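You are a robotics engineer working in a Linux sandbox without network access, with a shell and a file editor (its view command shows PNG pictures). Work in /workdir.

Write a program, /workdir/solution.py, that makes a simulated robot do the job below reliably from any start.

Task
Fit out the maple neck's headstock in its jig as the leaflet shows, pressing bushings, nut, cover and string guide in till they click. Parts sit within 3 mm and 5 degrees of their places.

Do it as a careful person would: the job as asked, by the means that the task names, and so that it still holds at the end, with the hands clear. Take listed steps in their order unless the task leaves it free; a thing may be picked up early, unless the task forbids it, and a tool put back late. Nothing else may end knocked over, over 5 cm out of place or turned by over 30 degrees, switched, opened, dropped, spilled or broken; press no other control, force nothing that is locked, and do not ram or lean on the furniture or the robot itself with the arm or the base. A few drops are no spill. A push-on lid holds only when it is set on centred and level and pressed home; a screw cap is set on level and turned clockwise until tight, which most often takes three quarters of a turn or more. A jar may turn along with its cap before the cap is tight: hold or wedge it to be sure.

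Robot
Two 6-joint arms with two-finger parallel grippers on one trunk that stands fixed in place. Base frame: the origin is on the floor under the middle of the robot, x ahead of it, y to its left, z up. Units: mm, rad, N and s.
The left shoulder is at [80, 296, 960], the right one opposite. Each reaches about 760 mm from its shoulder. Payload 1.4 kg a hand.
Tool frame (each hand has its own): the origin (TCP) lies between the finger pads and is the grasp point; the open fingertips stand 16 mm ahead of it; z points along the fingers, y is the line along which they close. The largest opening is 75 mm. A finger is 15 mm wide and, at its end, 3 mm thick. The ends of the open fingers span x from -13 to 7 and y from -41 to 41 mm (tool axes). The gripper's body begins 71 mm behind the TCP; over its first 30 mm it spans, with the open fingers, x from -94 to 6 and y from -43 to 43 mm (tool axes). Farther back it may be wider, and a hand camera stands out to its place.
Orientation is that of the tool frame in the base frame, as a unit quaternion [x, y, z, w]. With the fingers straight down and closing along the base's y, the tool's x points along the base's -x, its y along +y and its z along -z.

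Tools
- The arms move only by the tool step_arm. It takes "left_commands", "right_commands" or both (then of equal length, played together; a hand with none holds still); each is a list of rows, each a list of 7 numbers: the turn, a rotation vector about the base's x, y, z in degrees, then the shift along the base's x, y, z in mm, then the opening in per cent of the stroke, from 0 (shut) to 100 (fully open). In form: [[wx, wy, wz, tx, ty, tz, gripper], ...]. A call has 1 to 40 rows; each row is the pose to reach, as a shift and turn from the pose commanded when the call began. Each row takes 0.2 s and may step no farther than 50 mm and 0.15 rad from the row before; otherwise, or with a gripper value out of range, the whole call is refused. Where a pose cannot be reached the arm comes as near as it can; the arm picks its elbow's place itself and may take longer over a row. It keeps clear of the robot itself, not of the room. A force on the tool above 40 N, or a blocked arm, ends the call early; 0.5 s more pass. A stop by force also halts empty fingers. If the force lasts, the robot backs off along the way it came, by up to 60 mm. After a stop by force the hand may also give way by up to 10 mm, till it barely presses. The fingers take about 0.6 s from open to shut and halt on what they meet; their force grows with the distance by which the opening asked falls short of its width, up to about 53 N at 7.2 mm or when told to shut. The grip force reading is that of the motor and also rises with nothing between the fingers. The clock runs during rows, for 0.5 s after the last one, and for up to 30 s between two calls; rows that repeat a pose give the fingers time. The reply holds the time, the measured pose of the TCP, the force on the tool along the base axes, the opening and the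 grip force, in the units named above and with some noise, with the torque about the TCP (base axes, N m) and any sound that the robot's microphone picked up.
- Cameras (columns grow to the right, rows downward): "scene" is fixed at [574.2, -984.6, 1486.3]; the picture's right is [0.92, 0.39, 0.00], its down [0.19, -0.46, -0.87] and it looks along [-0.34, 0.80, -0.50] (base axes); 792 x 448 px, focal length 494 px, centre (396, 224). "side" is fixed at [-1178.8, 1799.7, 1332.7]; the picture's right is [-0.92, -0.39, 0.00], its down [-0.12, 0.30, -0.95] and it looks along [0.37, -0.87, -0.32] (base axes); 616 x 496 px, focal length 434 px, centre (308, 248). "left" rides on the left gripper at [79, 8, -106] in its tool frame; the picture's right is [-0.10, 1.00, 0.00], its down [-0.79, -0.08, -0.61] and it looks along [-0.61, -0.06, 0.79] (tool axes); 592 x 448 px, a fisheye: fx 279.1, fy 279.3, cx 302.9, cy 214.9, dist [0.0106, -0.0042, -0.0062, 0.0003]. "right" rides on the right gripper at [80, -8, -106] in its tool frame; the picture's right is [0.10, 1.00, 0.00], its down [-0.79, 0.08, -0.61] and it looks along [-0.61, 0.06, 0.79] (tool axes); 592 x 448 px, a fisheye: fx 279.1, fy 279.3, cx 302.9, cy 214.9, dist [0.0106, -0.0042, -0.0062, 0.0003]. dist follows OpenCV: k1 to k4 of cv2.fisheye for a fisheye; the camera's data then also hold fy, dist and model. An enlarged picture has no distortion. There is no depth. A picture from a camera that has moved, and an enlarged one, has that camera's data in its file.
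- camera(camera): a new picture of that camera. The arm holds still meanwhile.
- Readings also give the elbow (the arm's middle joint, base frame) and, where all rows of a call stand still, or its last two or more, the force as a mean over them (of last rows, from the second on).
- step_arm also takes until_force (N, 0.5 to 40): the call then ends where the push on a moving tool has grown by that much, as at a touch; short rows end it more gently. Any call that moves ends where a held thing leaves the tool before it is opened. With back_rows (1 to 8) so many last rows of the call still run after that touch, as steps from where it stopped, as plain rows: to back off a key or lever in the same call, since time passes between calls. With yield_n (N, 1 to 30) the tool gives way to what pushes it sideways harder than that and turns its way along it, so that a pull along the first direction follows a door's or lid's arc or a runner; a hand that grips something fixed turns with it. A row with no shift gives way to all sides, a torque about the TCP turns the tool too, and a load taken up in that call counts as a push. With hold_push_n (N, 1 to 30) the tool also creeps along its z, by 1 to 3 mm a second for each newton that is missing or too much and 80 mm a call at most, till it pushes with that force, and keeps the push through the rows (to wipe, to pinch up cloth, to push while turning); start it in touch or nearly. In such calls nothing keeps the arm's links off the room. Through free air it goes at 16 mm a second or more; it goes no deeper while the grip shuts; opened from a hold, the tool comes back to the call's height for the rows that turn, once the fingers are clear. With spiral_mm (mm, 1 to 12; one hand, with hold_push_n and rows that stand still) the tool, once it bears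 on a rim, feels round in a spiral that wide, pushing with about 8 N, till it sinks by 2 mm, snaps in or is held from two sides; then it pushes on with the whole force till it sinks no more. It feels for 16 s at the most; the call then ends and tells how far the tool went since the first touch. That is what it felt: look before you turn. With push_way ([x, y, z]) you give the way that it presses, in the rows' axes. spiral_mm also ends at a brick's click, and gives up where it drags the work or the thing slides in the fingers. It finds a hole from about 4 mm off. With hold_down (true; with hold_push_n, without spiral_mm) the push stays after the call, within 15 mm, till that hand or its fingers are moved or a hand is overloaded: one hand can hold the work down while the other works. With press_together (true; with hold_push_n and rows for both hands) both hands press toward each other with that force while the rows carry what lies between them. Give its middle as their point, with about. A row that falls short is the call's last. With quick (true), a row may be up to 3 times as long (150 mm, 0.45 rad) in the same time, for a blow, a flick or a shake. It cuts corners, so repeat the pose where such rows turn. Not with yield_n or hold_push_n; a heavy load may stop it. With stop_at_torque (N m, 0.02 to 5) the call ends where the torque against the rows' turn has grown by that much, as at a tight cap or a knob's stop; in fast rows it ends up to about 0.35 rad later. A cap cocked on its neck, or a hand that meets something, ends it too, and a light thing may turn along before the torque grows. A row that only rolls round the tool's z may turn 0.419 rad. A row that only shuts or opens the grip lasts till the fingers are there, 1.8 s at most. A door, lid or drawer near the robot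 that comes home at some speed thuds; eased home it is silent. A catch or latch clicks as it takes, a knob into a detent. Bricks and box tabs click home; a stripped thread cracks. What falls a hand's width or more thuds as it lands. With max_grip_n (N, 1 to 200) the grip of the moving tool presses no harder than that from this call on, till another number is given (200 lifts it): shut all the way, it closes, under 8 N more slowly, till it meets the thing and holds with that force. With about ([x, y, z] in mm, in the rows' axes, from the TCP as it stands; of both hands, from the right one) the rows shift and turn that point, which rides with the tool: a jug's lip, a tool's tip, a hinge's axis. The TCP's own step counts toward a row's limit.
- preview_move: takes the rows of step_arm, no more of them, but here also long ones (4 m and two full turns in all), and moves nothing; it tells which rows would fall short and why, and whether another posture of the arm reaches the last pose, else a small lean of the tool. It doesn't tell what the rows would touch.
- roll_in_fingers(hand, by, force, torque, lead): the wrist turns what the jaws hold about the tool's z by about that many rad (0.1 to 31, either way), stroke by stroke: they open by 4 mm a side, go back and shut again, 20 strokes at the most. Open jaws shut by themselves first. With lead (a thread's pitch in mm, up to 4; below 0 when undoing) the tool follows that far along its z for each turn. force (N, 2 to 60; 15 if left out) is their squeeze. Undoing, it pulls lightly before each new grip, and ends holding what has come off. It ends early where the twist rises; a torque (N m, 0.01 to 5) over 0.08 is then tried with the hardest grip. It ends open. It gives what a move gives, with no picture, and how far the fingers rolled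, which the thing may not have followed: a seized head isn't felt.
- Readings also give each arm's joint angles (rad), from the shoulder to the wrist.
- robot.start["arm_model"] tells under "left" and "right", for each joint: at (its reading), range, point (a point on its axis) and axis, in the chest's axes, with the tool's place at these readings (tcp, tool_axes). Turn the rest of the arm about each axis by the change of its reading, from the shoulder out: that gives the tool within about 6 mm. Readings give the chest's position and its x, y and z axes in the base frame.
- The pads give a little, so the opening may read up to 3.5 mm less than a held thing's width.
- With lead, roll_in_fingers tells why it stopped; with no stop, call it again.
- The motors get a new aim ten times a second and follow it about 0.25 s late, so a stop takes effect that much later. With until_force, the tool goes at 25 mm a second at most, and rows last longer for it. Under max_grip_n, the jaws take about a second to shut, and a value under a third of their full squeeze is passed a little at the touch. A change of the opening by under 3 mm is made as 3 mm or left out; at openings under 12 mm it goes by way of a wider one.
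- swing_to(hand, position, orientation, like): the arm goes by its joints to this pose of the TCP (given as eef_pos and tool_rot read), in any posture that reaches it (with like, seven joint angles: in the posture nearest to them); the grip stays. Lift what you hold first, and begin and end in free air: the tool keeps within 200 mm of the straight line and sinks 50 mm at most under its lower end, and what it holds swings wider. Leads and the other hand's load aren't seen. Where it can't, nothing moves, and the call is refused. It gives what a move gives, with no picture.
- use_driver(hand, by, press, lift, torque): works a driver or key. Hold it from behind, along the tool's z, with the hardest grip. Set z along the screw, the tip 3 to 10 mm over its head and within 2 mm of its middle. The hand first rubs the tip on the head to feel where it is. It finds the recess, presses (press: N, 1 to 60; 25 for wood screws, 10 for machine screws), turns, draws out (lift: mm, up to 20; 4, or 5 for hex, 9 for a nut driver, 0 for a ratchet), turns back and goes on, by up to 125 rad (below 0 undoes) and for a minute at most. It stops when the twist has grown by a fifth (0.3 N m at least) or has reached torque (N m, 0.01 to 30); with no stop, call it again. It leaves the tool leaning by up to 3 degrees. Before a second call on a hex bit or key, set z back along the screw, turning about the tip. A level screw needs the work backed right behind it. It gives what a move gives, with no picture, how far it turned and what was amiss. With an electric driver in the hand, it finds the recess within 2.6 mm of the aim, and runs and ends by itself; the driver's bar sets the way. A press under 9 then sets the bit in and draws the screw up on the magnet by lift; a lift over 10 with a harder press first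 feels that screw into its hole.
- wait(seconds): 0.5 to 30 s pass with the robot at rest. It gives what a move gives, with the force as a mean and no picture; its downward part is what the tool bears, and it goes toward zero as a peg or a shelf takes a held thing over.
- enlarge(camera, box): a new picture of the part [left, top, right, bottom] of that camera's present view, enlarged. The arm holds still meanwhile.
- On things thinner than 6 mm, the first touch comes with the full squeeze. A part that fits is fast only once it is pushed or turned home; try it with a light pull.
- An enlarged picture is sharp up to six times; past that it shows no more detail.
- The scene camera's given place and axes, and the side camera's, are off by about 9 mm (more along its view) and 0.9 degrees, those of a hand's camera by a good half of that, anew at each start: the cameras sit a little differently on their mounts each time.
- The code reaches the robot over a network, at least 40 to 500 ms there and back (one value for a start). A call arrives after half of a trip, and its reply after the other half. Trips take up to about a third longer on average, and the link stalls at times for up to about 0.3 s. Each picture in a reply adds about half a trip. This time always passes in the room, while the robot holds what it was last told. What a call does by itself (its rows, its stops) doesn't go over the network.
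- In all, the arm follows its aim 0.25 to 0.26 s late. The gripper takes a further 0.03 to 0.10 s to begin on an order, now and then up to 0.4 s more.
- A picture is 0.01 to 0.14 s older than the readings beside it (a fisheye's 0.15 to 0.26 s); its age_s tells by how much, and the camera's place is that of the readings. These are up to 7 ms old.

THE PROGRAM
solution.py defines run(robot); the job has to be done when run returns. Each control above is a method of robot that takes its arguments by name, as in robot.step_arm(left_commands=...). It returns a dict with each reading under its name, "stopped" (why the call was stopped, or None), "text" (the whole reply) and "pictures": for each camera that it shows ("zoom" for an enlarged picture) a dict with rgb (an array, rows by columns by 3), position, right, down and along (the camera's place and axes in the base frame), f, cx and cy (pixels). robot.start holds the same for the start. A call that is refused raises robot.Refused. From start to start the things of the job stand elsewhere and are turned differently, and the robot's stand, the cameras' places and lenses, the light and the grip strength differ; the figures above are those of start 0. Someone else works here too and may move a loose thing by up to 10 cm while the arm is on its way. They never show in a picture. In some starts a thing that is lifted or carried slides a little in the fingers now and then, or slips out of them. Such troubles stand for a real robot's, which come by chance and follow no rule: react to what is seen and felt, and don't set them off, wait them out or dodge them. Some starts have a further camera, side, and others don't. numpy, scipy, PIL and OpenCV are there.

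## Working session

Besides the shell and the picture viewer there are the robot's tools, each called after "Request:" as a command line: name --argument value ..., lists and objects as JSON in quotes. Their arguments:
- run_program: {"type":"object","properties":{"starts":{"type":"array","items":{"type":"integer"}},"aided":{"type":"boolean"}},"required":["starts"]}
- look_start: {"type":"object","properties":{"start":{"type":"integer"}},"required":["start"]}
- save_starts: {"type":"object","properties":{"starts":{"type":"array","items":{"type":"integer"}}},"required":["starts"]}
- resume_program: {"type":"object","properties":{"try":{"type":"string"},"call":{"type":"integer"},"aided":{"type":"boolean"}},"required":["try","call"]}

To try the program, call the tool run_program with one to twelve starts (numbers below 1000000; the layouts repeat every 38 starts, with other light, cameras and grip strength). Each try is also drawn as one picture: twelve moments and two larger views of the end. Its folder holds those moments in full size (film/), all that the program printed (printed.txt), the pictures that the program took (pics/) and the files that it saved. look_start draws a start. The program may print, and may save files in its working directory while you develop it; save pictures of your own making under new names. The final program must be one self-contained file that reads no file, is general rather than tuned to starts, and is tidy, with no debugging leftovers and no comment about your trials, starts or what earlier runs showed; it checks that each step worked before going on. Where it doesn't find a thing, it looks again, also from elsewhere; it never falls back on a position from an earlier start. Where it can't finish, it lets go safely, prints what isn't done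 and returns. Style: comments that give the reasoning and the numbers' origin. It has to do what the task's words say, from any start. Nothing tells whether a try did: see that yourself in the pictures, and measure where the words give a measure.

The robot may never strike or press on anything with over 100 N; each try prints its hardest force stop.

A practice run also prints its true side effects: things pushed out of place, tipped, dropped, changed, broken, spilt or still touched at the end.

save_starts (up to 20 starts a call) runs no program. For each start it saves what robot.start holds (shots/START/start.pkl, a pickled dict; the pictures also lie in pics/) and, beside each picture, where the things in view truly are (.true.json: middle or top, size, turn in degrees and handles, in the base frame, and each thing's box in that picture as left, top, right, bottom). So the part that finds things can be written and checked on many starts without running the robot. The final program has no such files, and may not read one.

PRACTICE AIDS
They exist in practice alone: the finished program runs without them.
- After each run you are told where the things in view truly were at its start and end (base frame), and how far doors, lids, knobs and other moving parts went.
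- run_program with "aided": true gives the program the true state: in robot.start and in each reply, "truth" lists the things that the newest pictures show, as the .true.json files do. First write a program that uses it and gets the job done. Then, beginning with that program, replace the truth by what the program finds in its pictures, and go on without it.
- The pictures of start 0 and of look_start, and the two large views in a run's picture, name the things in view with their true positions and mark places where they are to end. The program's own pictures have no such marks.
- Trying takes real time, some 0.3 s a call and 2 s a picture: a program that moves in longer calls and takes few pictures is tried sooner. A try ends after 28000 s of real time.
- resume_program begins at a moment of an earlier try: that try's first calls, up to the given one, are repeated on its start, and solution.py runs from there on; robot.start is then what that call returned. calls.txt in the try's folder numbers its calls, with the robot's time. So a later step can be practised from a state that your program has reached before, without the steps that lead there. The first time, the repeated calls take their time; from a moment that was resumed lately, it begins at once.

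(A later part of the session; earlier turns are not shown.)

View /workdir/v/a.png

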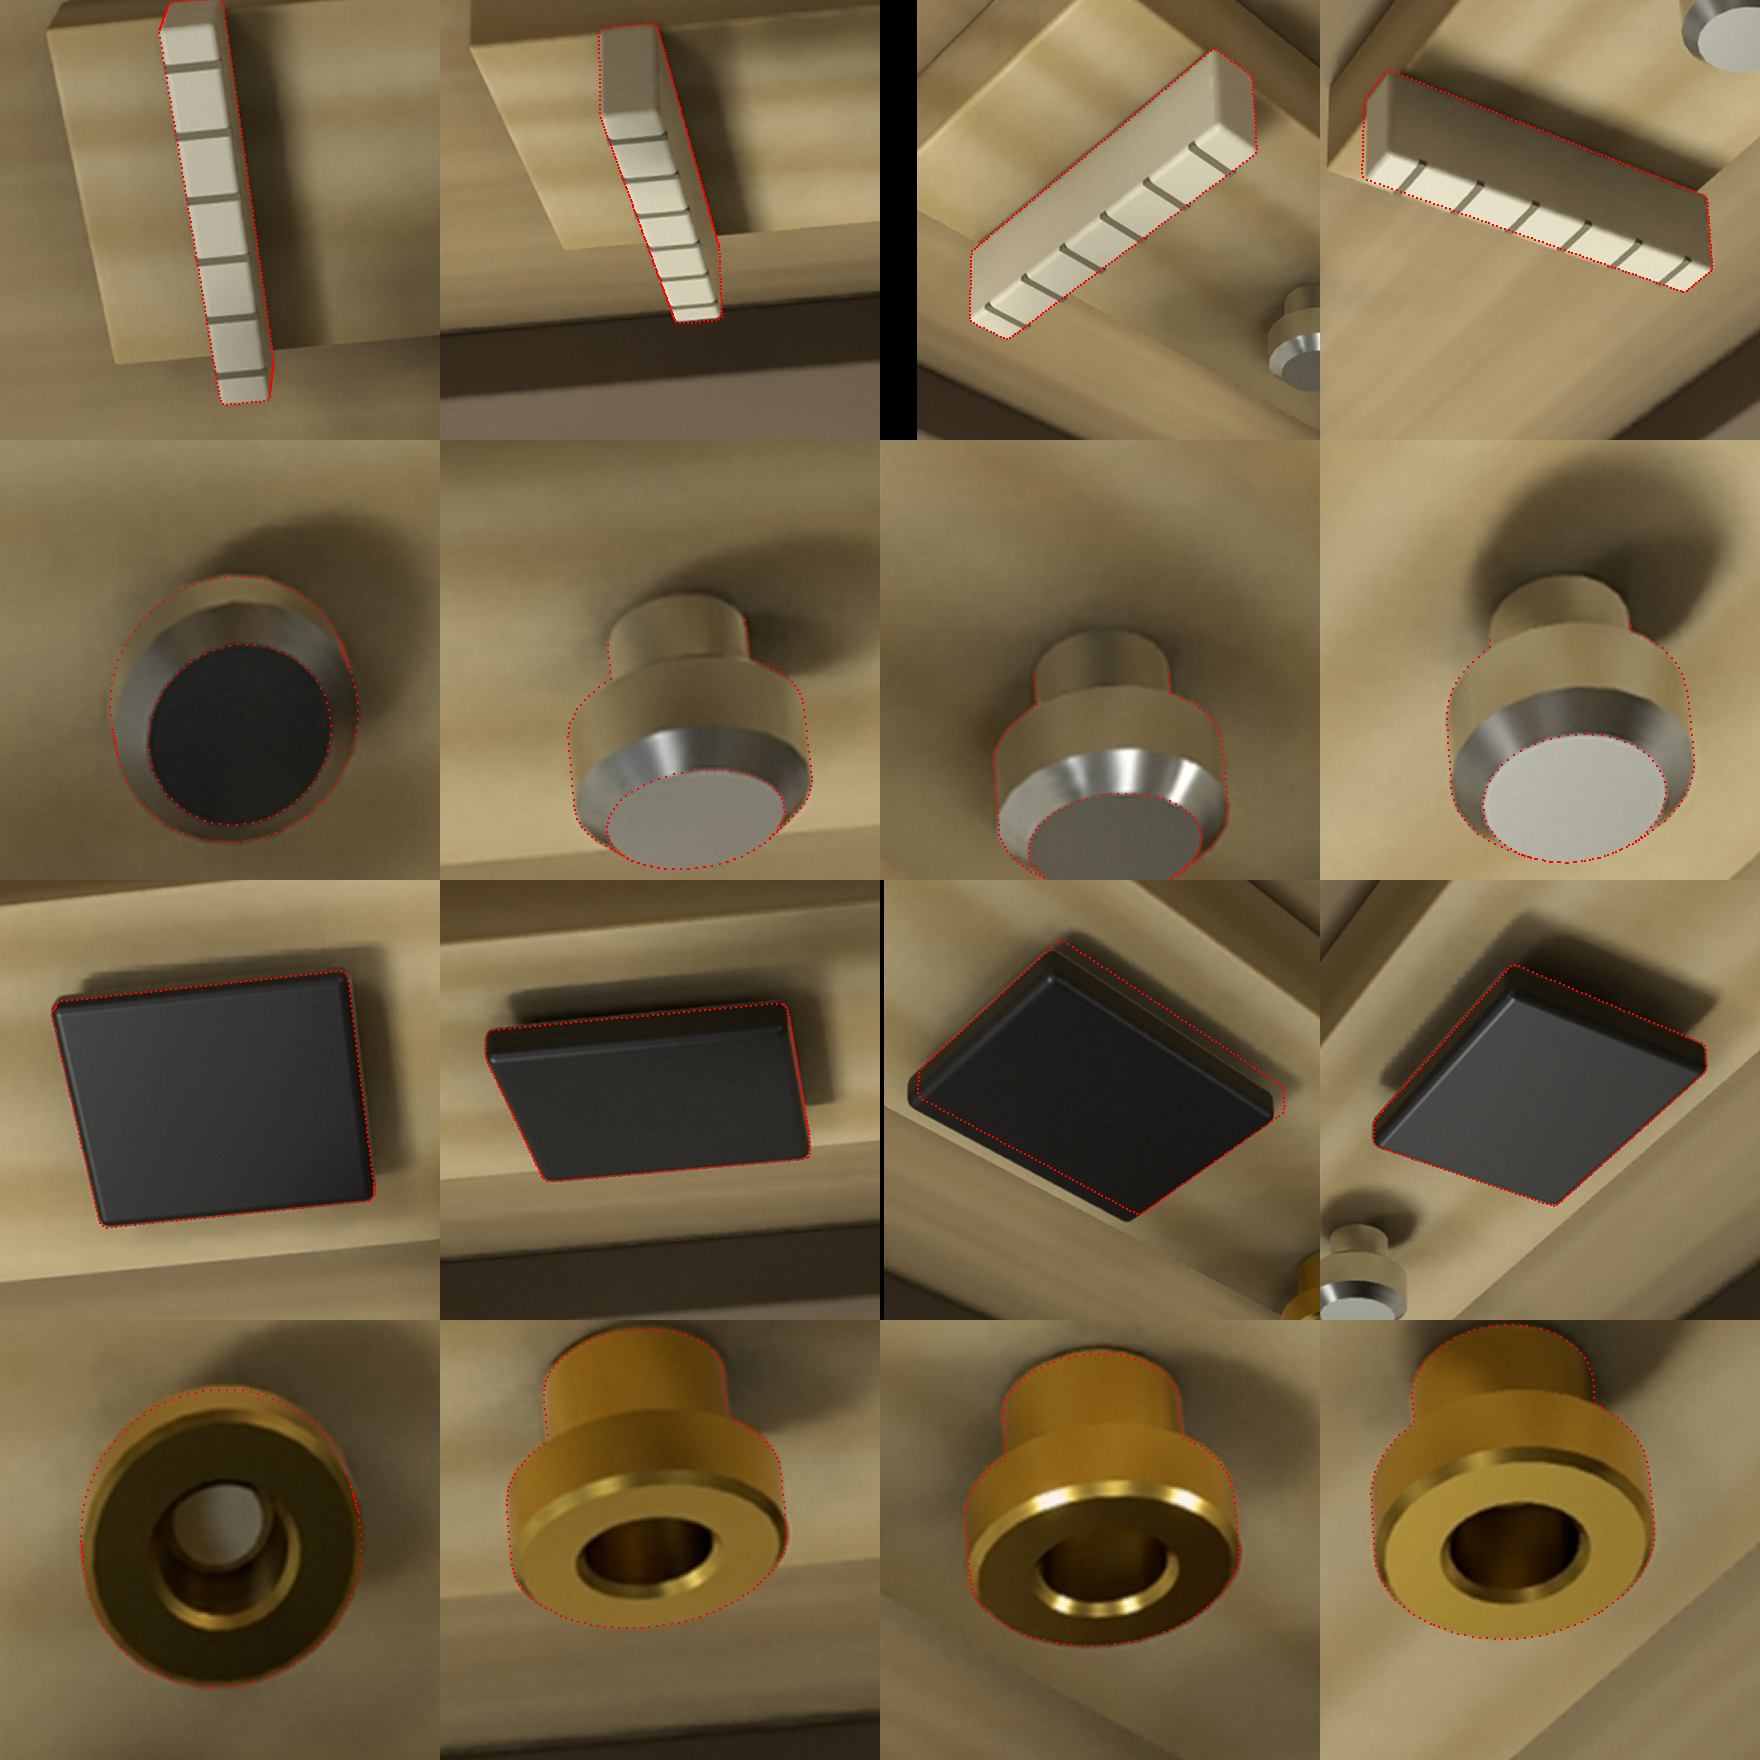

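```bash
cd /workdir && ls dev dev/src runs && cat dev/mk.sh && cat dev/src/a_geom.py dev/src/b_shapes.py
```

```text
dev:
a1.py
align.pkl
arm1.py
arm2.py
arm3.py
base.py
e1.py
e2.py
kin.py
lib.py
log.py
m2.py
m3.py
meas.py
mk.sh
mont.py
ortho.py
sfm.py
sfm1.pkl
sfm2.pkl
sfm2.py
sfm3.pkl
sfm3.py
src
t.py
t2.py
t3.py
tab.py
x1.py

dev/src:
a_geom.py
b_shapes.py
c_vision.py
d_arm.py
e_world.py

runs:
002_start1
003_start0
004_start0
005_start0
006_start0
007_start0
007_start1
008_start0
009_start5
010_start0
011_start0
012_start0
013_start5
014_start15
014_start5
#!/bin/sh
# dev build: sources + optional experiment + logging
cd /workdir; cat dev/src/*.py $@ dev/log.py > solution.py; python3 -c "import ast;ast.parse(open('solution.py').read())"
"""Fit out a guitar neck's headstock in its jig."""
import itertools

import cv2
import numpy as np
from scipy.spatial import ConvexHull
from scipy.spatial.transform import Rotation


class Failure(Exception):
    """A step did not work."""


# --------------------------------------------------------------------------- poses (4 x 4)

def pose(place=(0, 0, 0), turn=(0, 0, 0)):
    T = np.eye(4)
    T[:3, :3] = cv2.Rodrigues(np.array(turn, float))[0]
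    T[:3, 3] = place
    return T


def shift(x=0.0, y=0.0, z=0.0):
    return pose((x, y, z))


def spin(x=0.0, y=0.0, z=0.0):
    """A turn about the origin, from a rotation vector in degrees."""
    return pose(turn=np.radians([x, y, z]))


def nudge(six):
    return pose(six[:3], six[3:6])


def six_of(T):
    return np.r_[T[:3, 3], Rotation.from_matrix(T[:3, :3]).as_rotvec()]


def inv(T):
    U = np.eye(4)
    U[:3, :3] = T[:3, :3].T
    U[:3, 3] = -T[:3, 3] @ T[:3, :3]
    return U


def carry(T, points):
    return np.asarray(points, float) @ T[:3, :3].T + T[:3, 3]


def gap(A, B):
    """The shift and the turn, both in base axes, that lead from pose A to pose B."""
    return np.r_[B[:3, 3] - A[:3, 3], Rotation.from_matrix(B[:3, :3] @ A[:3, :3].T).as_rotvec()]


def between(A, B, step=20.0, turn=0.1):
    """Evenly spaced poses on the straight way from A (left out) to B."""
    way = gap(A, B)
    count = int(max(norm(way[:3]) / step, norm(way[3:]) / turn)) + 1
    poses = []
    for part in np.arange(1, count + 1) / count:
        T = pose(turn=part * way[3:]) @ A
        T[:3, 3] = A[:3, 3] + part * way[:3]
        poses.append(T)
    return poses


def norm(v):
    return np.linalg.norm(v, axis=-1)


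def unit(v):
    return v / np.maximum(norm(v), 1e-9)[..., None]


def yaw_of(T):
    return np.degrees(np.arctan2(T[1, 0], T[0, 0]))


def wrap(degrees, period=360):
    return (degrees + period / 2) % period - period / 2


# --------------------------------------------------------------------------- shapes
# A tone says how the inside of an edge differs from its outside: (lighter, yellower).
GOLD, WHITE, STEEL, BLACK = (-0.2, 1.0), (0.6, -0.8), (0.0, -1.0), (-0.8, -0.6)
LIGHTER, DARKER, ANY = (1.0, 0.0), (-1.0, 0.0), (0.0, 0.0)


def trace(corners, step, closed=True):
    """Points about `step` apart along a polygon, with the direction of travel at each."""
    corners = np.array(corners, float)
    if closed:
        corners = np.vstack([corners, corners[:1]])
    legs = np.diff(corners, axis=0)
    ends = np.cumsum(norm(legs))
    count = max(2, int(ends[-1] / step))
    at = (np.arange(count) + 0.5) * ends[-1] / count
    leg = np.searchsorted(ends, at)
    way = unit(legs[leg])
    return corners[leg + 1] - way * (ends[leg] - at)[:, None], way


def mark(corners, tone, step=1.0, closed=True):
    """An edge drawn on a level face, running anticlockwise as seen from above."""
    return *trace(corners, step, closed), tone


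def ring(x, y, z, radius, count=32):
    angle = np.arange(count) * 2 * np.pi / count
    return np.c_[x + radius * np.cos(angle), y + radius * np.sin(angle), np.full(count, z)]


def oblong(x, y, z, size_x, size_y):
    return [(x + i * size_x / 2, y + j * size_y / 2, z) for i, j in ((-1, -1), (1, -1), (1, 1), (-1, 1))]


def lathe(*profile):
    """Points of a body of revolution about z, from (radius, height) pairs."""
    return np.vstack([ring(0, 0, z, radius) for radius, z in profile])


def block(low, high, radius=0.0):
    """Points of a box whose edges are rounded with this radius."""
    corners = np.array(list(itertools.product(*zip(np.add(low, radius), np.subtract(high, radius)))))
    ball = unit(np.array([v for v in itertools.product((-2, -1, 0, 1, 2), repeat=3) if 2 in np.abs(v)], float))
    return (corners[:, None] + radius * ball).reshape(-1, 3)


class Solid:
    """A convex body."""

    def __init__(self, points, tone=ANY):
        hull = ConvexHull(points)
        self.points = hull.points[hull.vertices]
        self.planes = np.unique(hull.equations.round(3), axis=0)
        self.tone = tone

    def outline(self, eye, step):
        """Its silhouette from `eye`, running anticlockwise as seen from there."""
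        ahead = unit(self.points.mean(0) - eye)
        right = unit(np.cross(ahead, (0.3, 0.5, 0.81)))
        rays = self.points - eye
        flat = np.c_[rays @ right, rays @ np.cross(right, ahead)] / (rays @ ahead)[:, None]
        return trace(self.points[cv2.convexHull(1000 * flat.astype('f4'), returnPoints=False).ravel()], step)

    def crossed(self, eye, points):
        """How far along each ray from `eye` (1 is at its point) the body begins; inf on a miss."""
        height = self.planes[:, :3] @ eye + self.planes[:, 3]
        rate = (points - eye) @ self.planes[:, :3].T
        at = -height / np.where(np.abs(rate) < 1e-9, 1e-9, rate)
        enter, leave = np.where(rate < 0, at, 0).max(1), np.where(rate >= 0, at, np.inf).min(1)
        return np.where(enter < leave, enter, np.inf)


class Shape:
    """Convex solids, of which the silhouette shows (a point every `step` mm), and marks."""

    def __init__(self, solids=(), marks=(), step=1.0):
        self.solids, self.marks, self.step = list(solids), list(marks), step
        self.points = np.vstack([solid.points for solid in self.solids] + [edge[0] for edge in self.marks])

    def edges(self, eye):
        """Points, directions and tones of the edges seen from `eye` (in the shape's own frame)."""
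        found = list(self.marks)
        for solid in self.solids:
            points, way = solid.outline(eye, self.step)
            keep = np.ones(len(points), bool)
            for other in self.solids:
                if other is not solid:
                    # An edge in front of a solid of its own colour shows as little as a hidden one.
                    keep &= other.crossed(eye, points) > (1e9 if other.tone == solid.tone else 1)
            found.append((points[keep], way[keep], solid.tone))
        return (np.vstack([f[0] for f in found]), np.vstack([f[1] for f in found]),
                np.vstack([np.tile(f[2], (len(f[0]), 1)) for f in found]))


def colour_all(tone, *bodies):
    return [Solid(points, tone) for points in bodies]


# All sizes below were measured from enlarged pictures, in mm. Heights count from the bench's top,
# which the calibration holds at BENCH.
BENCH = 740.0

# Neck: the origin lies on its underside, below the middle pair of holes; y points to the heel.
HEADSTOCK, FRETBOARD, NUT_END, HEEL = 14.0, 26.0, 118.0, 578.0
HOLES = [(x, y) for x in (-21, 21) for y in (-38, 0, 38)]
FRETS = NUT_END + 648 * (1 - 2 ** (-np.arange(20) / 12))
DOTS = [(x, FRETS[n - 1:n + 1].mean()) for n in (3, 5, 7, 9, 12, 15, 17, 19) for x in ((-11, 11) if n == 12 else (0,))]
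RIM = [(12, -68), (28, -63), (34, -52), (36, 58)]
NECK = Shape(
    [Solid([(side * half, y, z) for side in (-1, 1) for half, y in ((21.5, NUT_END), (29, HEEL))
            for z in (20, FRETBOARD)], BLACK)],
    [mark(ring(x, y, HEADSTOCK, 5.1), DARKER) for x, y in HOLES]
    + [mark(ring(0, 19, HEADSTOCK, 2.25), DARKER), mark(oblong(0, 76, HEADSTOCK, 8.8, 16.8), DARKER),
       mark([(x, y, HEADSTOCK) for x, y in [(-x, y) for x, y in RIM[::-1]] + RIM], ANY, 3.0, closed=False)]
    + [mark(ring(x, y, FRETBOARD + 0.3, 2.93), LIGHTER, 0.7) for x, y in DOTS], step=5.0)

# Jig: the origin lies on the bench, below the middle of the plate; y points to the cradle.
PLATE, POCKET = 21.5, 16.5
JIG = Shape(marks=[mark(oblong(x, y, PLATE, 22.9, 18.9), ANY, 1.5) for x, y in HOLES]
            + [mark(oblong(0, 0, PLATE, 80, 120), WHITE, 2.0)])

# Loose parts: the origin is the middle of the underside.
HEAD = Shape(colour_all(GOLD, block((-10.8, -8.8, 0), (10.8, 8.8, 13), 1.5), lathe((2.9, 12), (2.9, 39.2), (2.1, 40)),
                        carry(shift(z=9) @ spin(y=90), lathe((2.4, 10), (2.4, 26))))
             + [Solid(block((23, -9, 6), (37, 9, 12), 2.9), WHITE)], step=0.8)

# Gripper, in the tool's frame. A finger's inner face lies at y = 0.
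FINGER = Shape([Solid([(6, 0, 16), (-5, 0, 16), (6, 3, 16), (-5, 3, 16), (6, 0, -8), (-25, 0, -8), (6, 8, -8), (-25, 8, -8)]),
                Solid([(6, 0, -8), (-25, 0, -8), (6, 8, -8), (-25, 8, -8), (8, 0, -72), (-94, 0, -72), (8, 36, -72), (-94, 36, -72)])])
PALM = Shape([Solid(block((-94, -48, -130), (8, 48, -58)))])
```

```bash
cd /workdir && cat dev/src/c_vision.py
```

```text
# --------------------------------------------------------------------------- seeing

def to_pixels(lens, points):
    """Pixel places of points given in the camera's frame; (0, 0) is the first pixel's middle."""
    x, y, z = np.moveaxis(points, -1, 0)
    if 'dist' in lens:
        radius = np.hypot(x, y) + 1e-9
        angle = np.arctan2(radius, z)
        gain = angle * np.polyval(np.r_[lens['dist'][::-1], 1], angle ** 2) / radius
    else:
        gain = 1 / np.maximum(z, 1e-3)
    return np.stack([lens['cx'] + lens['f'] * gain * x, lens['cy'] + lens.get('fy', lens['f']) * gain * y], -1) - 0.5


def sample(image, pixels):
    return cv2.remap(image, pixels.astype('f4'), None, cv2.INTER_LINEAR)


def tones(rgb):
    """Lightness and yellowness as logarithms, which keep their contrast in a shadow."""
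    return np.stack([np.log(rgb.mean(-1) + 40) * 1.4,
                     np.log((rgb[..., :2].mean(-1) + 12) / (rgb[..., 2] + 12)) * 1.2], -1)


class View:
    """A picture, the pose of the camera that took it, and the mask of its usable pixels."""

    def __init__(self, picture, T):
        self.lens, self.T = picture, T
        self.rgb = cv2.GaussianBlur(picture['rgb'].astype('f4'), (0, 0), 0.7)
        self.clear = np.zeros(self.rgb.shape[:2], 'u1')
        self.clear[4:-4, 4:-4] = 1

    def project(self, points):
        return to_pixels(self.lens, carry(inv(self.T), points))

    def cover(self, shape, T, margin=1.0):
        """Rule out the pixels that a shape hides, and `margin` mm round them."""
        for solid in shape.solids:
            points = carry(T, solid.outline(carry(inv(T), self.T[:3, 3]), 3.0)[0])
            scale = self.lens['f'] / norm(points.mean(0) - self.T[:3, 3])
            outline = cv2.convexHull(np.clip(self.project(points), -9000, 9000).round().astype('i4'))
            cv2.fillConvexPoly(self.clear, outline, 0)
            cv2.polylines(self.clear, [outline], True, 0, int(2 * margin * scale) + 1)

    def edges(self, shape, T, floor=-np.inf):
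        """The shape's edges that should show here: points, tones, pixels, outward normals."""
        points, way, tone = shape.edges(carry(inv(T), self.T[:3, 3]))
        world = carry(T, points)
        pixels = self.project(world)
        along = unit(self.project(carry(T, points + 0.01 * way)) - pixels)
        keep = (sample(self.clear, np.clip(pixels, -9, 9000)[None])[0] > 0) & (world[:, 2] > floor)
        return points[keep], tone[keep], pixels[keep], along[keep][:, ::-1] * (-1, 1)


def find_edges(view, pixels, normals, tone, reach):
    """For each pixel, how far along its normal the nearest good edge lies, and how strong it is."""
    stride = np.maximum(reach / 12, 0.5)[:, None]
    offsets = np.arange(-16, 17) * stride
    line = pixels[:, None] + offsets[..., None] * normals[:, None]
    along = normals[:, None, ::-1] * (-1, 1) * np.maximum(stride, 0.8)[..., None]
    rgb = np.mean([sample(view.rgb, line + k * along) for k in range(-2, 3)], 0, float)
    # A logarithm would pull a blurred edge toward its dark side, so its tangent is used here.
    mean = rgb.mean(1, keepdims=True)
    profile = (tones(mean + 0.01 * (rgb - mean)) - tones(mean)) * 100
    drop = (profile[:, :-4] + profile[:, 1:-3] - profile[:, 3:-1] - profile[:, 4:]) / 2
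    plain = norm(drop)
    known = np.any(tone, axis=1)[:, None]
    strength = np.where(known, 0.75 * np.maximum((drop * tone[:, None]).sum(-1), 0) + 0.25 * plain, plain)
    strength *= sample(view.clear, line[:, 2:-2]) > 0
    left, middle, right = strength[:, :-2], strength[:, 1:-1], strength[:, 2:]
    peak = offsets[:, 3:-3] + 0.5 * stride * (left - right) / np.minimum(left + right - 2 * middle, -1e-6)
    merit = np.sqrt(middle) * (middle >= np.maximum(left, right)) * np.exp(-(peak / reach[:, None]) ** 2)
    pick = np.arange(len(pixels)), merit.argmax(1)
    return peak[pick], middle[pick] * (merit[pick] > 0)


class Fit:
    """A shape's pose from its edges in the views, starting at T, which is known to within `spread`.

    T: the pose found. info: what the pictures alone tell of it (inverse covariance of a nudge in
    the shape's frame). support: the share of the expected edges that are there. count: their number.
    """

    def __init__(self, shape, views, T, spread, reach=2.0, floor=-np.inf, centre=(0, 0, 0)):
        # `spread` is about `centre`. The 7th unknown: edges that all lie a little outside.
        about = np.eye(7)
        about[:3, 3:6] = np.cross(np.eye(3), centre).T
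        prior = about.T @ np.diag(np.r_[spread, 0.1] ** -2.0) @ about
        self.T, self.info, self.support, self.count = T, np.zeros((6, 6)), 0.0, 0
        for radius in np.geomspace(reach, 0.5, 5).tolist() + [0.5]:
            rows = [self.measure(shape, view, radius, floor) for view in views]
            slope, miss, strength = (np.concatenate(column) for column in zip(*rows))
            if len(miss) < 8:
                return
            drift = np.r_[six_of(inv(T) @ self.T), 0]
            step = np.zeros(7)
            for _ in range(6):
                rest = miss - slope @ step
                # Edges are good to about 0.06 mm, but neighbours err alike: 40 count in full at most.
                weight = (strength / (strength + 0.08)) ** 2 / (1 + (3 * rest / radius) ** 2) ** 2
                weight *= min(1, 40 / len(miss)) / (0.06 * radius / 0.5) ** 2
                info = slope.T @ (slope * weight[:, None])
                step = np.linalg.solve(info + prior, slope.T @ (weight * miss) - prior @ drift)
            self.T = self.T @ nudge(step)
        self.info = info[:6, :6] - np.outer(info[6, :6], info[6, :6]) / (info[6, 6] + prior[6, 6])
        self.support = np.mean((np.abs(miss - slope @ step) < 0.25) & (strength > 0.05))
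        self.count = len(miss)

    def measure(self, shape, view, radius, floor):
        points, tone, pixels, normals = view.edges(shape, self.T, floor)
        if not len(points):
            return np.zeros((0, 7)), np.zeros(0), np.zeros(0)
        moved = view.project(carry(self.T, points[:, None] + 0.01 * np.eye(3))) - pixels[:, None]
        pull = (moved * normals[:, None]).sum(-1) / 0.01  # pixels along the normal for each mm
        scale = norm(pull)
        offset, strength = find_edges(view, pixels, normals, tone, np.maximum(radius * scale, 2.0))
        slope = np.c_[pull, np.cross(points, pull), scale] / scale[:, None]
        return slope, offset / scale, strength


def search(shape, view, poses, reach, grain=1.0, floor=-np.inf):
    """Slide the shape level, up to `reach` mm from each of the poses (which share one place).

    Gives the best pose and the share of the shape's edges that it explains. The picture is
    resampled on a level plane, `grain` mm a pixel, where sliding is a correlation.
    """
    eye = view.T[:3, 3]
    drawn = []
    for T in poses:
        points, way, tone = shape.edges(carry(inv(T), eye))
        middle = np.array(view.clear.shape[::-1]) / 2
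        keep = (np.abs(view.project(carry(T, points)) - middle) < 1.2 * middle).all(1)
        keep &= carry(T, points)[:, 2] > floor
        if keep.sum() < 8:
            return poses[0], 0.0
        drawn.append((carry(T, points[keep]), carry(T, (points + 0.01 * way)[keep]), tone[keep]))
    level = np.median(drawn[0][0][:, 2])

    def flatten(points):
        return (eye + (points - eye) * (level - eye[2]) / (points[:, 2:] - eye[2]))[:, :2] / grain

    every = flatten(np.vstack([d[0] for d in drawn]))
    low, pad = np.floor(every.min(0)).astype(int), int(reach / grain)
    size = np.ceil(every.max(0)).astype(int) - low + 1
    x, y = np.meshgrid(*(np.arange(a - pad, a + n + pad) * grain for a, n in zip(low, size)), indexing='ij')
    pixels = np.clip(view.project(np.dstack([x, y, np.full(x.shape, level)])), -9, 9000)
    blur = 0.4 * grain * view.lens['f'] / norm(drawn[0][0].mean(0) - eye)
    image = cv2.GaussianBlur(tones(sample(cv2.GaussianBlur(view.rgb, (0, 0), blur), pixels)), (0, 0), 1.0)
    clear = cv2.erode(sample(view.clear, pixels), np.ones((5, 5), 'u1')).astype('f4')
    gx, gy = np.gradient(image, axis=(0, 1))
    # Every clear edge counts alike, so that a faint outline that fits beats a bright one that doesn't.
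    gain = clear / np.sqrt((gx ** 2 + gy ** 2).sum(-1) + 0.04 ** 2)
    gx, gy = gx * gain[..., None], gy * gain[..., None]
    fields = [*np.moveaxis(np.dstack([gx, gy]), -1, 0), (gx ** 2 - gy ** 2).sum(-1), (2 * gx * gy).sum(-1), clear]
    best, found = -1.0, poses[0]
    for T, (points, ahead, tone) in zip(poses, drawn):
        place = flatten(points)
        tx, ty = unit(flatten(ahead) - place).T
        plain = ~np.any(tone, axis=1)
        weights = [*(-ty * tone.T), *(tx * tone.T), plain * (ty ** 2 - tx ** 2), plain * -2 * tx * ty, tx * 0 + 1]
        sums = []
        for field, weight in zip(fields, weights):
            stamp = np.zeros(size, 'f4')
            np.add.at(stamp, tuple((place.round().astype(int) - low).T), weight)
            sums.append(cv2.matchTemplate(field.astype('f4'), stamp, cv2.TM_CCORR) if weight.any() else 0)
        score = sum(sums[:-1]) / np.maximum(sums[-1], min(0.7 * len(place), 200))
        if score.max() > best:
            i, j = np.unravel_index(score.argmax(), score.shape)
            best, found = score.max(), shift((i - pad) * grain, (j - pad) * grain) @ T
    return found, best
```

```bash
cd /workdir && cat dev/src/d_arm.py dev/src/e_world.py
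```

```text
# --------------------------------------------------------------------------- calibration

class Calibration:
    """Least squares over everything the hand cameras have seen of the neck, the jig and the fingers.

    The arms read some mm and degrees off, differently at each start. The unknowns are named
    blocks of numbers: each arm's errors and the poses of the things that serve as landmarks.
    """

    def __init__(self):
        self.value, self.prior, self.sightings = {}, {}, []

    def add(self, name, mean, spread):
        self.value[name] = np.array(mean, float)
        self.prior[name] = np.array(mean, float), np.array(spread, float)

    def slopes(self, names, miss):
        base, columns = miss(), []
        for name in names:
            value = self.value[name]
            for k in range(len(value)):
                value[k] += 1e-4
                columns.append((miss() - base) / 1e-4)
                value[k] -= 1e-4
        return np.array(columns).T

    def observe(self, names, miss, covariance):
        """`miss()` should be zero, within `covariance`, once the blocks `names` are right."""
        root = np.linalg.inv(np.linalg.cholesky(covariance))
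        self.sightings.append([names, lambda: root @ miss(), None])
        for sighting in self.sightings[-8:]:  # older ones' slopes have settled
            sighting[2] = self.slopes(*sighting[:2])
        ends = dict(zip(self.value, np.cumsum([len(v) for v in self.value.values()])))
        index = {name: np.arange(end - len(self.value[name]), end) for name, end in ends.items()}
        mean, spread = (np.concatenate(column) for column in zip(*self.prior.values()))
        for round_ in range(4):
            normal = np.diag(spread ** -2)
            pull = (mean - np.concatenate(list(self.value.values()))) / spread ** 2
            for sighting in self.sightings:
                where, rest = np.concatenate([index[name] for name in sighting[0]]), sighting[1]()
                # A sighting that stays far off (a bad fit) loses its say.
                weight = 1 if round_ == 0 and sighting is self.sightings[-1] else 1 / (1 + (rest @ rest / 25) ** 2)
                normal[np.ix_(where, where)] += weight * sighting[2].T @ sighting[2]
                pull[where] -= weight * sighting[2].T @ rest
            step = np.linalg.solve(normal, pull)
            for name in self.value:
                self.value[name] += step[index[name]]
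        return norm(self.sightings[-1][1]())


# --------------------------------------------------------------------------- the arms

def hand_at(place, tilt=0.0, yaw=0.0, lean=0.0):
    """A tool pose: fingers down and closing along y, tilted outward, leaning sideways, then turned."""
    return shift(*place) @ spin(z=yaw) @ spin(x=lean) @ spin(y=180 - tilt)


class Arm:
    """One arm with its camera. Poses given to it and read from it are true ones, as calibrated."""

    JOINTS = [0, 1, 3, 4, 5, 6]  # the third of the seven listed joints is a dummy
    # Measured by moving each joint to and fro: a joint stops this far (rad) short of its aim,
    FRICTION = np.array([5, 19, 8, 11, 11, 9]) / 1000
    DROOP = np.array([0, 4, 0, 0, 0, 0]) / 1000  # and the shoulder rests this much beyond it.

    def __init__(self, robot, side, calibration):
        self.robot, self.side, self.calibration = robot, side, calibration
        start, model = robot.start, robot.start['arm_model'][side]
        chest = shift(*start['chest position'])
        self.home = np.array(model['at'])[self.JOINTS]
        self.limits = np.array(model['range'])[self.JOINTS]
        self.pivots = carry(chest, model['point'])[self.JOINTS]
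        self.axes = unit(np.array(model['axis'])[self.JOINTS])
        self.tool_home = chest @ pose(model['tcp'], Rotation.from_matrix(np.transpose(model['tool_axes'])).as_rotvec())
        self.q = self.q_aim = self.home
        self.aim = None  # the pose last commanded, in the robot's own terms; None while unknown
        self.sense = np.zeros(6)  # which way each joint moved last
        self.opening = 75.0
        self.take(start)
        self.lens = start['pictures'][side]
        axes = Rotation.from_matrix(np.transpose([self.lens[k] for k in ('right', 'down', 'along')]))
        self.mount = inv(self.forward(self.q)[0]) @ pose(self.lens['position'], axes.as_rotvec())
        # The errors: joint zeros, sag for each 100 mm of lever, play, the base's pose, the camera's.
        calibration.add(side, np.r_[[0] * 6, 0, 2, -0.5, 4, 4, 0, -2.8, -0.8, -0.3, 0, -1, -1, [0] * 12] / 1000,
                        np.r_[[0.03] * 6, [0.002] * 6, [0.001] * 6, 4, 4, 10, 0.02, 0.02, 0.005, [5] * 3, [0.015] * 3])

    # ---- the robot's own model

    def forward(self, q):
        """The tool's pose at these joint angles, and how it moves with each of them."""
        T, pivots, axes = np.eye(4), np.zeros((6, 3)), np.zeros((6, 3))
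        for k in range(6):
            pivots[k], axes[k] = T[:3, :3] @ self.pivots[k] + T[:3, 3], T[:3, :3] @ self.axes[k]
            link = pose(turn=self.axes[k] * (q[k] - self.home[k]))
            link[:3, 3] = self.pivots[k] - link[:3, :3] @ self.pivots[k]
            T = T @ link
        T = T @ self.tool_home
        return T, np.vstack([np.cross(axes, T[:3, 3] - pivots).T, axes.T])

    def inverse(self, T, q=None):
        """Joint angles that reach the pose, or None."""
        if q is None:
            bearing = np.arctan2(*(T[:2, 3] - self.pivots[0, :2])[::-1])
            roll = np.radians(wrap(np.degrees(bearing) - yaw_of(T @ spin(y=180))))
            q = np.array([bearing * self.axes[0, 2], 0.6, 1.4, 0.9, np.pi / 2, roll])
        weight = np.repeat([1, 200], 3)
        for _ in range(25):
            now, jacobian = self.forward(q)
            miss, jacobian = gap(now, T) * weight, jacobian * weight[:, None]
            if norm(miss) < 0.01:
                return q
            step = np.linalg.solve(jacobian.T @ jacobian + 4 * np.eye(6), jacobian.T @ miss)
            q = np.clip(q + step * min(1, 0.5 / np.abs(step).max()), *self.limits.T)
        return None

    # ---- the calibrated model

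    def slip(self, q, sense):
        """How far the true joint angles lie from the readings `q`."""
        zero, sag, play = self.calibration.value[self.side][:18].reshape(3, 6)
        T, jacobian = self.forward(q)
        lever = -(jacobian[2] + np.cross(jacobian[3:].T, T[:3, :3] @ (-44, 0, -100))[:, 2])  # to the hand's middle
        return zero + sag * lever / 100 + play * sense

    def base(self):
        shoulder = shift(*self.pivots[0])
        return shoulder @ nudge(self.calibration.value[self.side][18:24]) @ inv(shoulder)

    def camera_mount(self):
        return self.mount @ nudge(self.calibration.value[self.side][24:])

    def state(self):
        """The joint readings, and toward which side the motors pull."""
        return self.q, np.tanh((self.q_aim - self.q) / 0.003)

    def tool(self, state=None):
        q, sense = state or self.state()
        return self.base() @ self.forward(q + self.slip(q, sense))[0]

    def camera(self, state=None):
        return self.tool(state) @ self.camera_mount()

    def angles(self, T, q=None):
        """True joint angles for a true pose, or None."""
        return self.inverse(inv(self.base()) @ T, q)

    def room(self, T):
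        """How far (rad) the joints would stay from their stops at this pose; below 0 if out of reach."""
        q = self.angles(T)
        if q is None:
            return -1.0
        q = q - self.slip(q, 0)
        # The elbow needs more: stretched out, it loses its hold on the reach.
        return min((q - self.limits[:, 0] - (0, 0, 0.25, 0, 0, 0)).min(), (self.limits[:, 1] - q).min())

    # ---- moving

    def take(self, reply):
        self.reply = reply
        read = pose(reply[self.side + '_eef_pos'], Rotation.from_quat(reply[self.side + '_tool_rot']).as_rotvec())
        coarse = np.array(reply[self.side + '_joint angles'])[self.JOINTS]
        fine = self.inverse(read, coarse)  # the pose is read finer than the angles are
        self.q = coarse if fine is None else fine
        self.width = reply[self.side + '_width']

    def swing(self, q):
        """Go to joint readings `q` by the robot's own planner. The commanded pose is known afterward."""
        T = self.forward(q)[0]
        before = self.q
        self.take(self.robot.swing_to(hand=self.side, position=T[:3, 3].tolist(), like=np.insert(q, 2, 0).tolist(),
                                      orientation=Rotation.from_matrix(T[:3, :3]).as_quat().tolist()))
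        self.aim, self.q_aim, self.sense = T, q, np.sign(q - before)

    def aims(self, path):
        """The joint aims that make the arm run through true joint angles `path` in spite of its friction."""
        far = self.q + self.slip(*self.state())
        aims = []
        for q in path:
            back = (q - far) * self.sense < -0.0015
            self.sense = np.where(back | (self.sense == 0), np.sign(q - far), self.sense)
            far = np.where((q - far) * self.sense > 0, q, far)
            aims.append(q - self.slip(q, self.sense) + self.FRICTION * self.sense - self.DROOP)
        return aims

    def route(self, *goals, step=25.0):
        """True joint angles along straight lines through the goals."""
        path, here, q = [], self.tool(), self.q
        for goal in goals:
            for T in between(here, goal, step, 0.1):
                q = self.angles(T, q)
                if q is None:
                    raise Failure(f'the {self.side} arm cannot reach {goal[:3, 3].round()}')
                path.append(q)
            here = goal
        return path

    def row(self, T):
        way = gap(self.aim, T)
        return [*np.degrees(way[3:]).tolist(), *way[:3].tolist(), float(np.clip(self.opening / 0.75, 0, 100))]

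    def run(self, aims, **options):
        """Command these joint aims, one to a row."""
        aims = [self.q_aim, *aims]
        rows = []
        for a, b in zip(aims, aims[1:]):
            way = gap(self.forward(a)[0], self.forward(b)[0])
            count = int(max(norm(way[:3]) / 45, norm(way[3:]) / 0.135)) + 1  # a row may take 50 mm, 0.15 rad
            rows += [a + (b - a) * (k + 1) / count for k in range(count)]
        for first in range(0, len(rows), 40):
            poses = [self.forward(q)[0] for q in rows[first:first + 40]]
            self.take(self.robot.step_arm(**{self.side + '_commands': [self.row(T) for T in poses]}, **options))
            self.aim, self.q_aim = poses[-1], rows[first:first + 40][-1]
            if self.reply['stopped']:
                break
        return self.reply

    def move(self, *goals, step=25.0, **options):
        aims = self.aims(self.route(*goals, step=step))
        return self.run(aims + aims[-1:], **options)

    def grip(self, opening, **options):
        self.opening = opening
        return self.run([self.q_aim], **options)

    # ---- looking

    def look(self, points=None):
        """A picture: the camera's whole view, or the part that holds `points`, enlarged."""
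        T = self.camera()
        if points is None:
            picture = self.robot.camera(camera=self.side)['pictures'][self.side]
        else:
            pixels = to_pixels(self.lens, carry(inv(T), points))
            size = self.lens['rgb'].shape[1::-1]
            half = np.clip(np.ptp(pixels, axis=0).max() / 2, 40, 170)
            middle = np.clip((pixels.min(0) + pixels.max(0)) / 2, half, np.array(size) - half)
            picture = self.robot.enlarge(camera=self.side, box=np.r_[middle - half, middle + half].tolist())
            picture = picture['pictures']['zoom']
        view = View(picture, T)
        view.arm, view.state, view.tool, view.width = self, self.state(), self.tool(), self.width
        return view

    def hide_fingers(self, view, margin=1.5):
        for side in (-1, 1):
            view.cover(FINGER, view.tool @ np.diag([1, side, 1, 1]) @ shift(y=view.width / 2), margin)
        view.cover(PALM, view.tool)
        return view


# --------------------------------------------------------------------------- the bench and its landmarks

def around(point, radius):
    """The corners of an octahedron, to tell a camera which space to take in."""
    return np.asarray(point) + radius * np.vstack([np.eye(3), -np.eye(3)])


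def turned(T, point, angles):
    """T turned about the vertical through `point`, by each of the angles (degrees)."""
    return [shift(*point) @ spin(z=angle) @ shift(*-np.asarray(point)) @ T for angle in angles]


class Landmark:
    """A thing that lies level on the bench and whose pose is part of the calibration."""

    names = itertools.count()

    def __init__(self, calibration, shape, T, height_spread=0.3):
        self.calibration, self.shape, self.name = calibration, shape, next(self.names)
        self.anchor = shift(T[0, 3], T[1, 3], BENCH) @ spin(z=yaw_of(T))
        calibration.add(self.name, np.zeros(6), (100, 100, height_spread, 0.0005, 0.001, 0.3))

    @property
    def T(self):
        return self.anchor @ nudge(self.calibration.value[self.name])

    def sighted(self, view, fit):
        """Feed a fit to the calibration. Gives how far off it stays, in standard deviations."""
        seen = inv(view.T) @ fit.T
        # What the arm's model leaves out: about 0.3 mm and 1.5 mrad at the fingertips.
        tips = inv(fit.T) @ view.tool
        spread = np.array([six_of(tips @ nudge(row) @ inv(tips)) for row in np.diag([0.3] * 3 + [0.0015] * 3)])
        covariance = np.linalg.inv(fit.info + np.diag([1e-4] * 3 + [1] * 3)) + spread.T @ spread
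        return self.calibration.observe([view.arm.side, self.name],
                                        lambda: six_of(inv(view.arm.camera(view.state) @ seen) @ self.T), covariance)


def locate(shape, view, T, point, reach, swing, heights=(0,)):
    """Find a flat landmark near pose T: within `reach` mm at `point`, and `swing` degrees."""
    fits = []
    for height in heights:
        poses = turned(shift(z=height) @ T, point, np.linspace(-swing, swing, 2 * int(swing / 1.5) + 1))
        guess, score = search(shape, view, poses, reach, 1.5 if reach > 30 else 1.0)
        fits.append((score, guess))
    fits = [fit_about(shape, [view], guess, point, (10, 10, 10, 0.06, 0.06, 0.06), 3.5 if len(heights) > 1 else 2.0)
            for _, guess in sorted(fits, key=lambda f: -f[0])[:2]]
    return max(fits, key=lambda fit: fit.support)


def fit_about(shape, views, T, point, spread, reach):
    return Fit(shape, views, T, spread, reach, centre=carry(inv(T), point))
```

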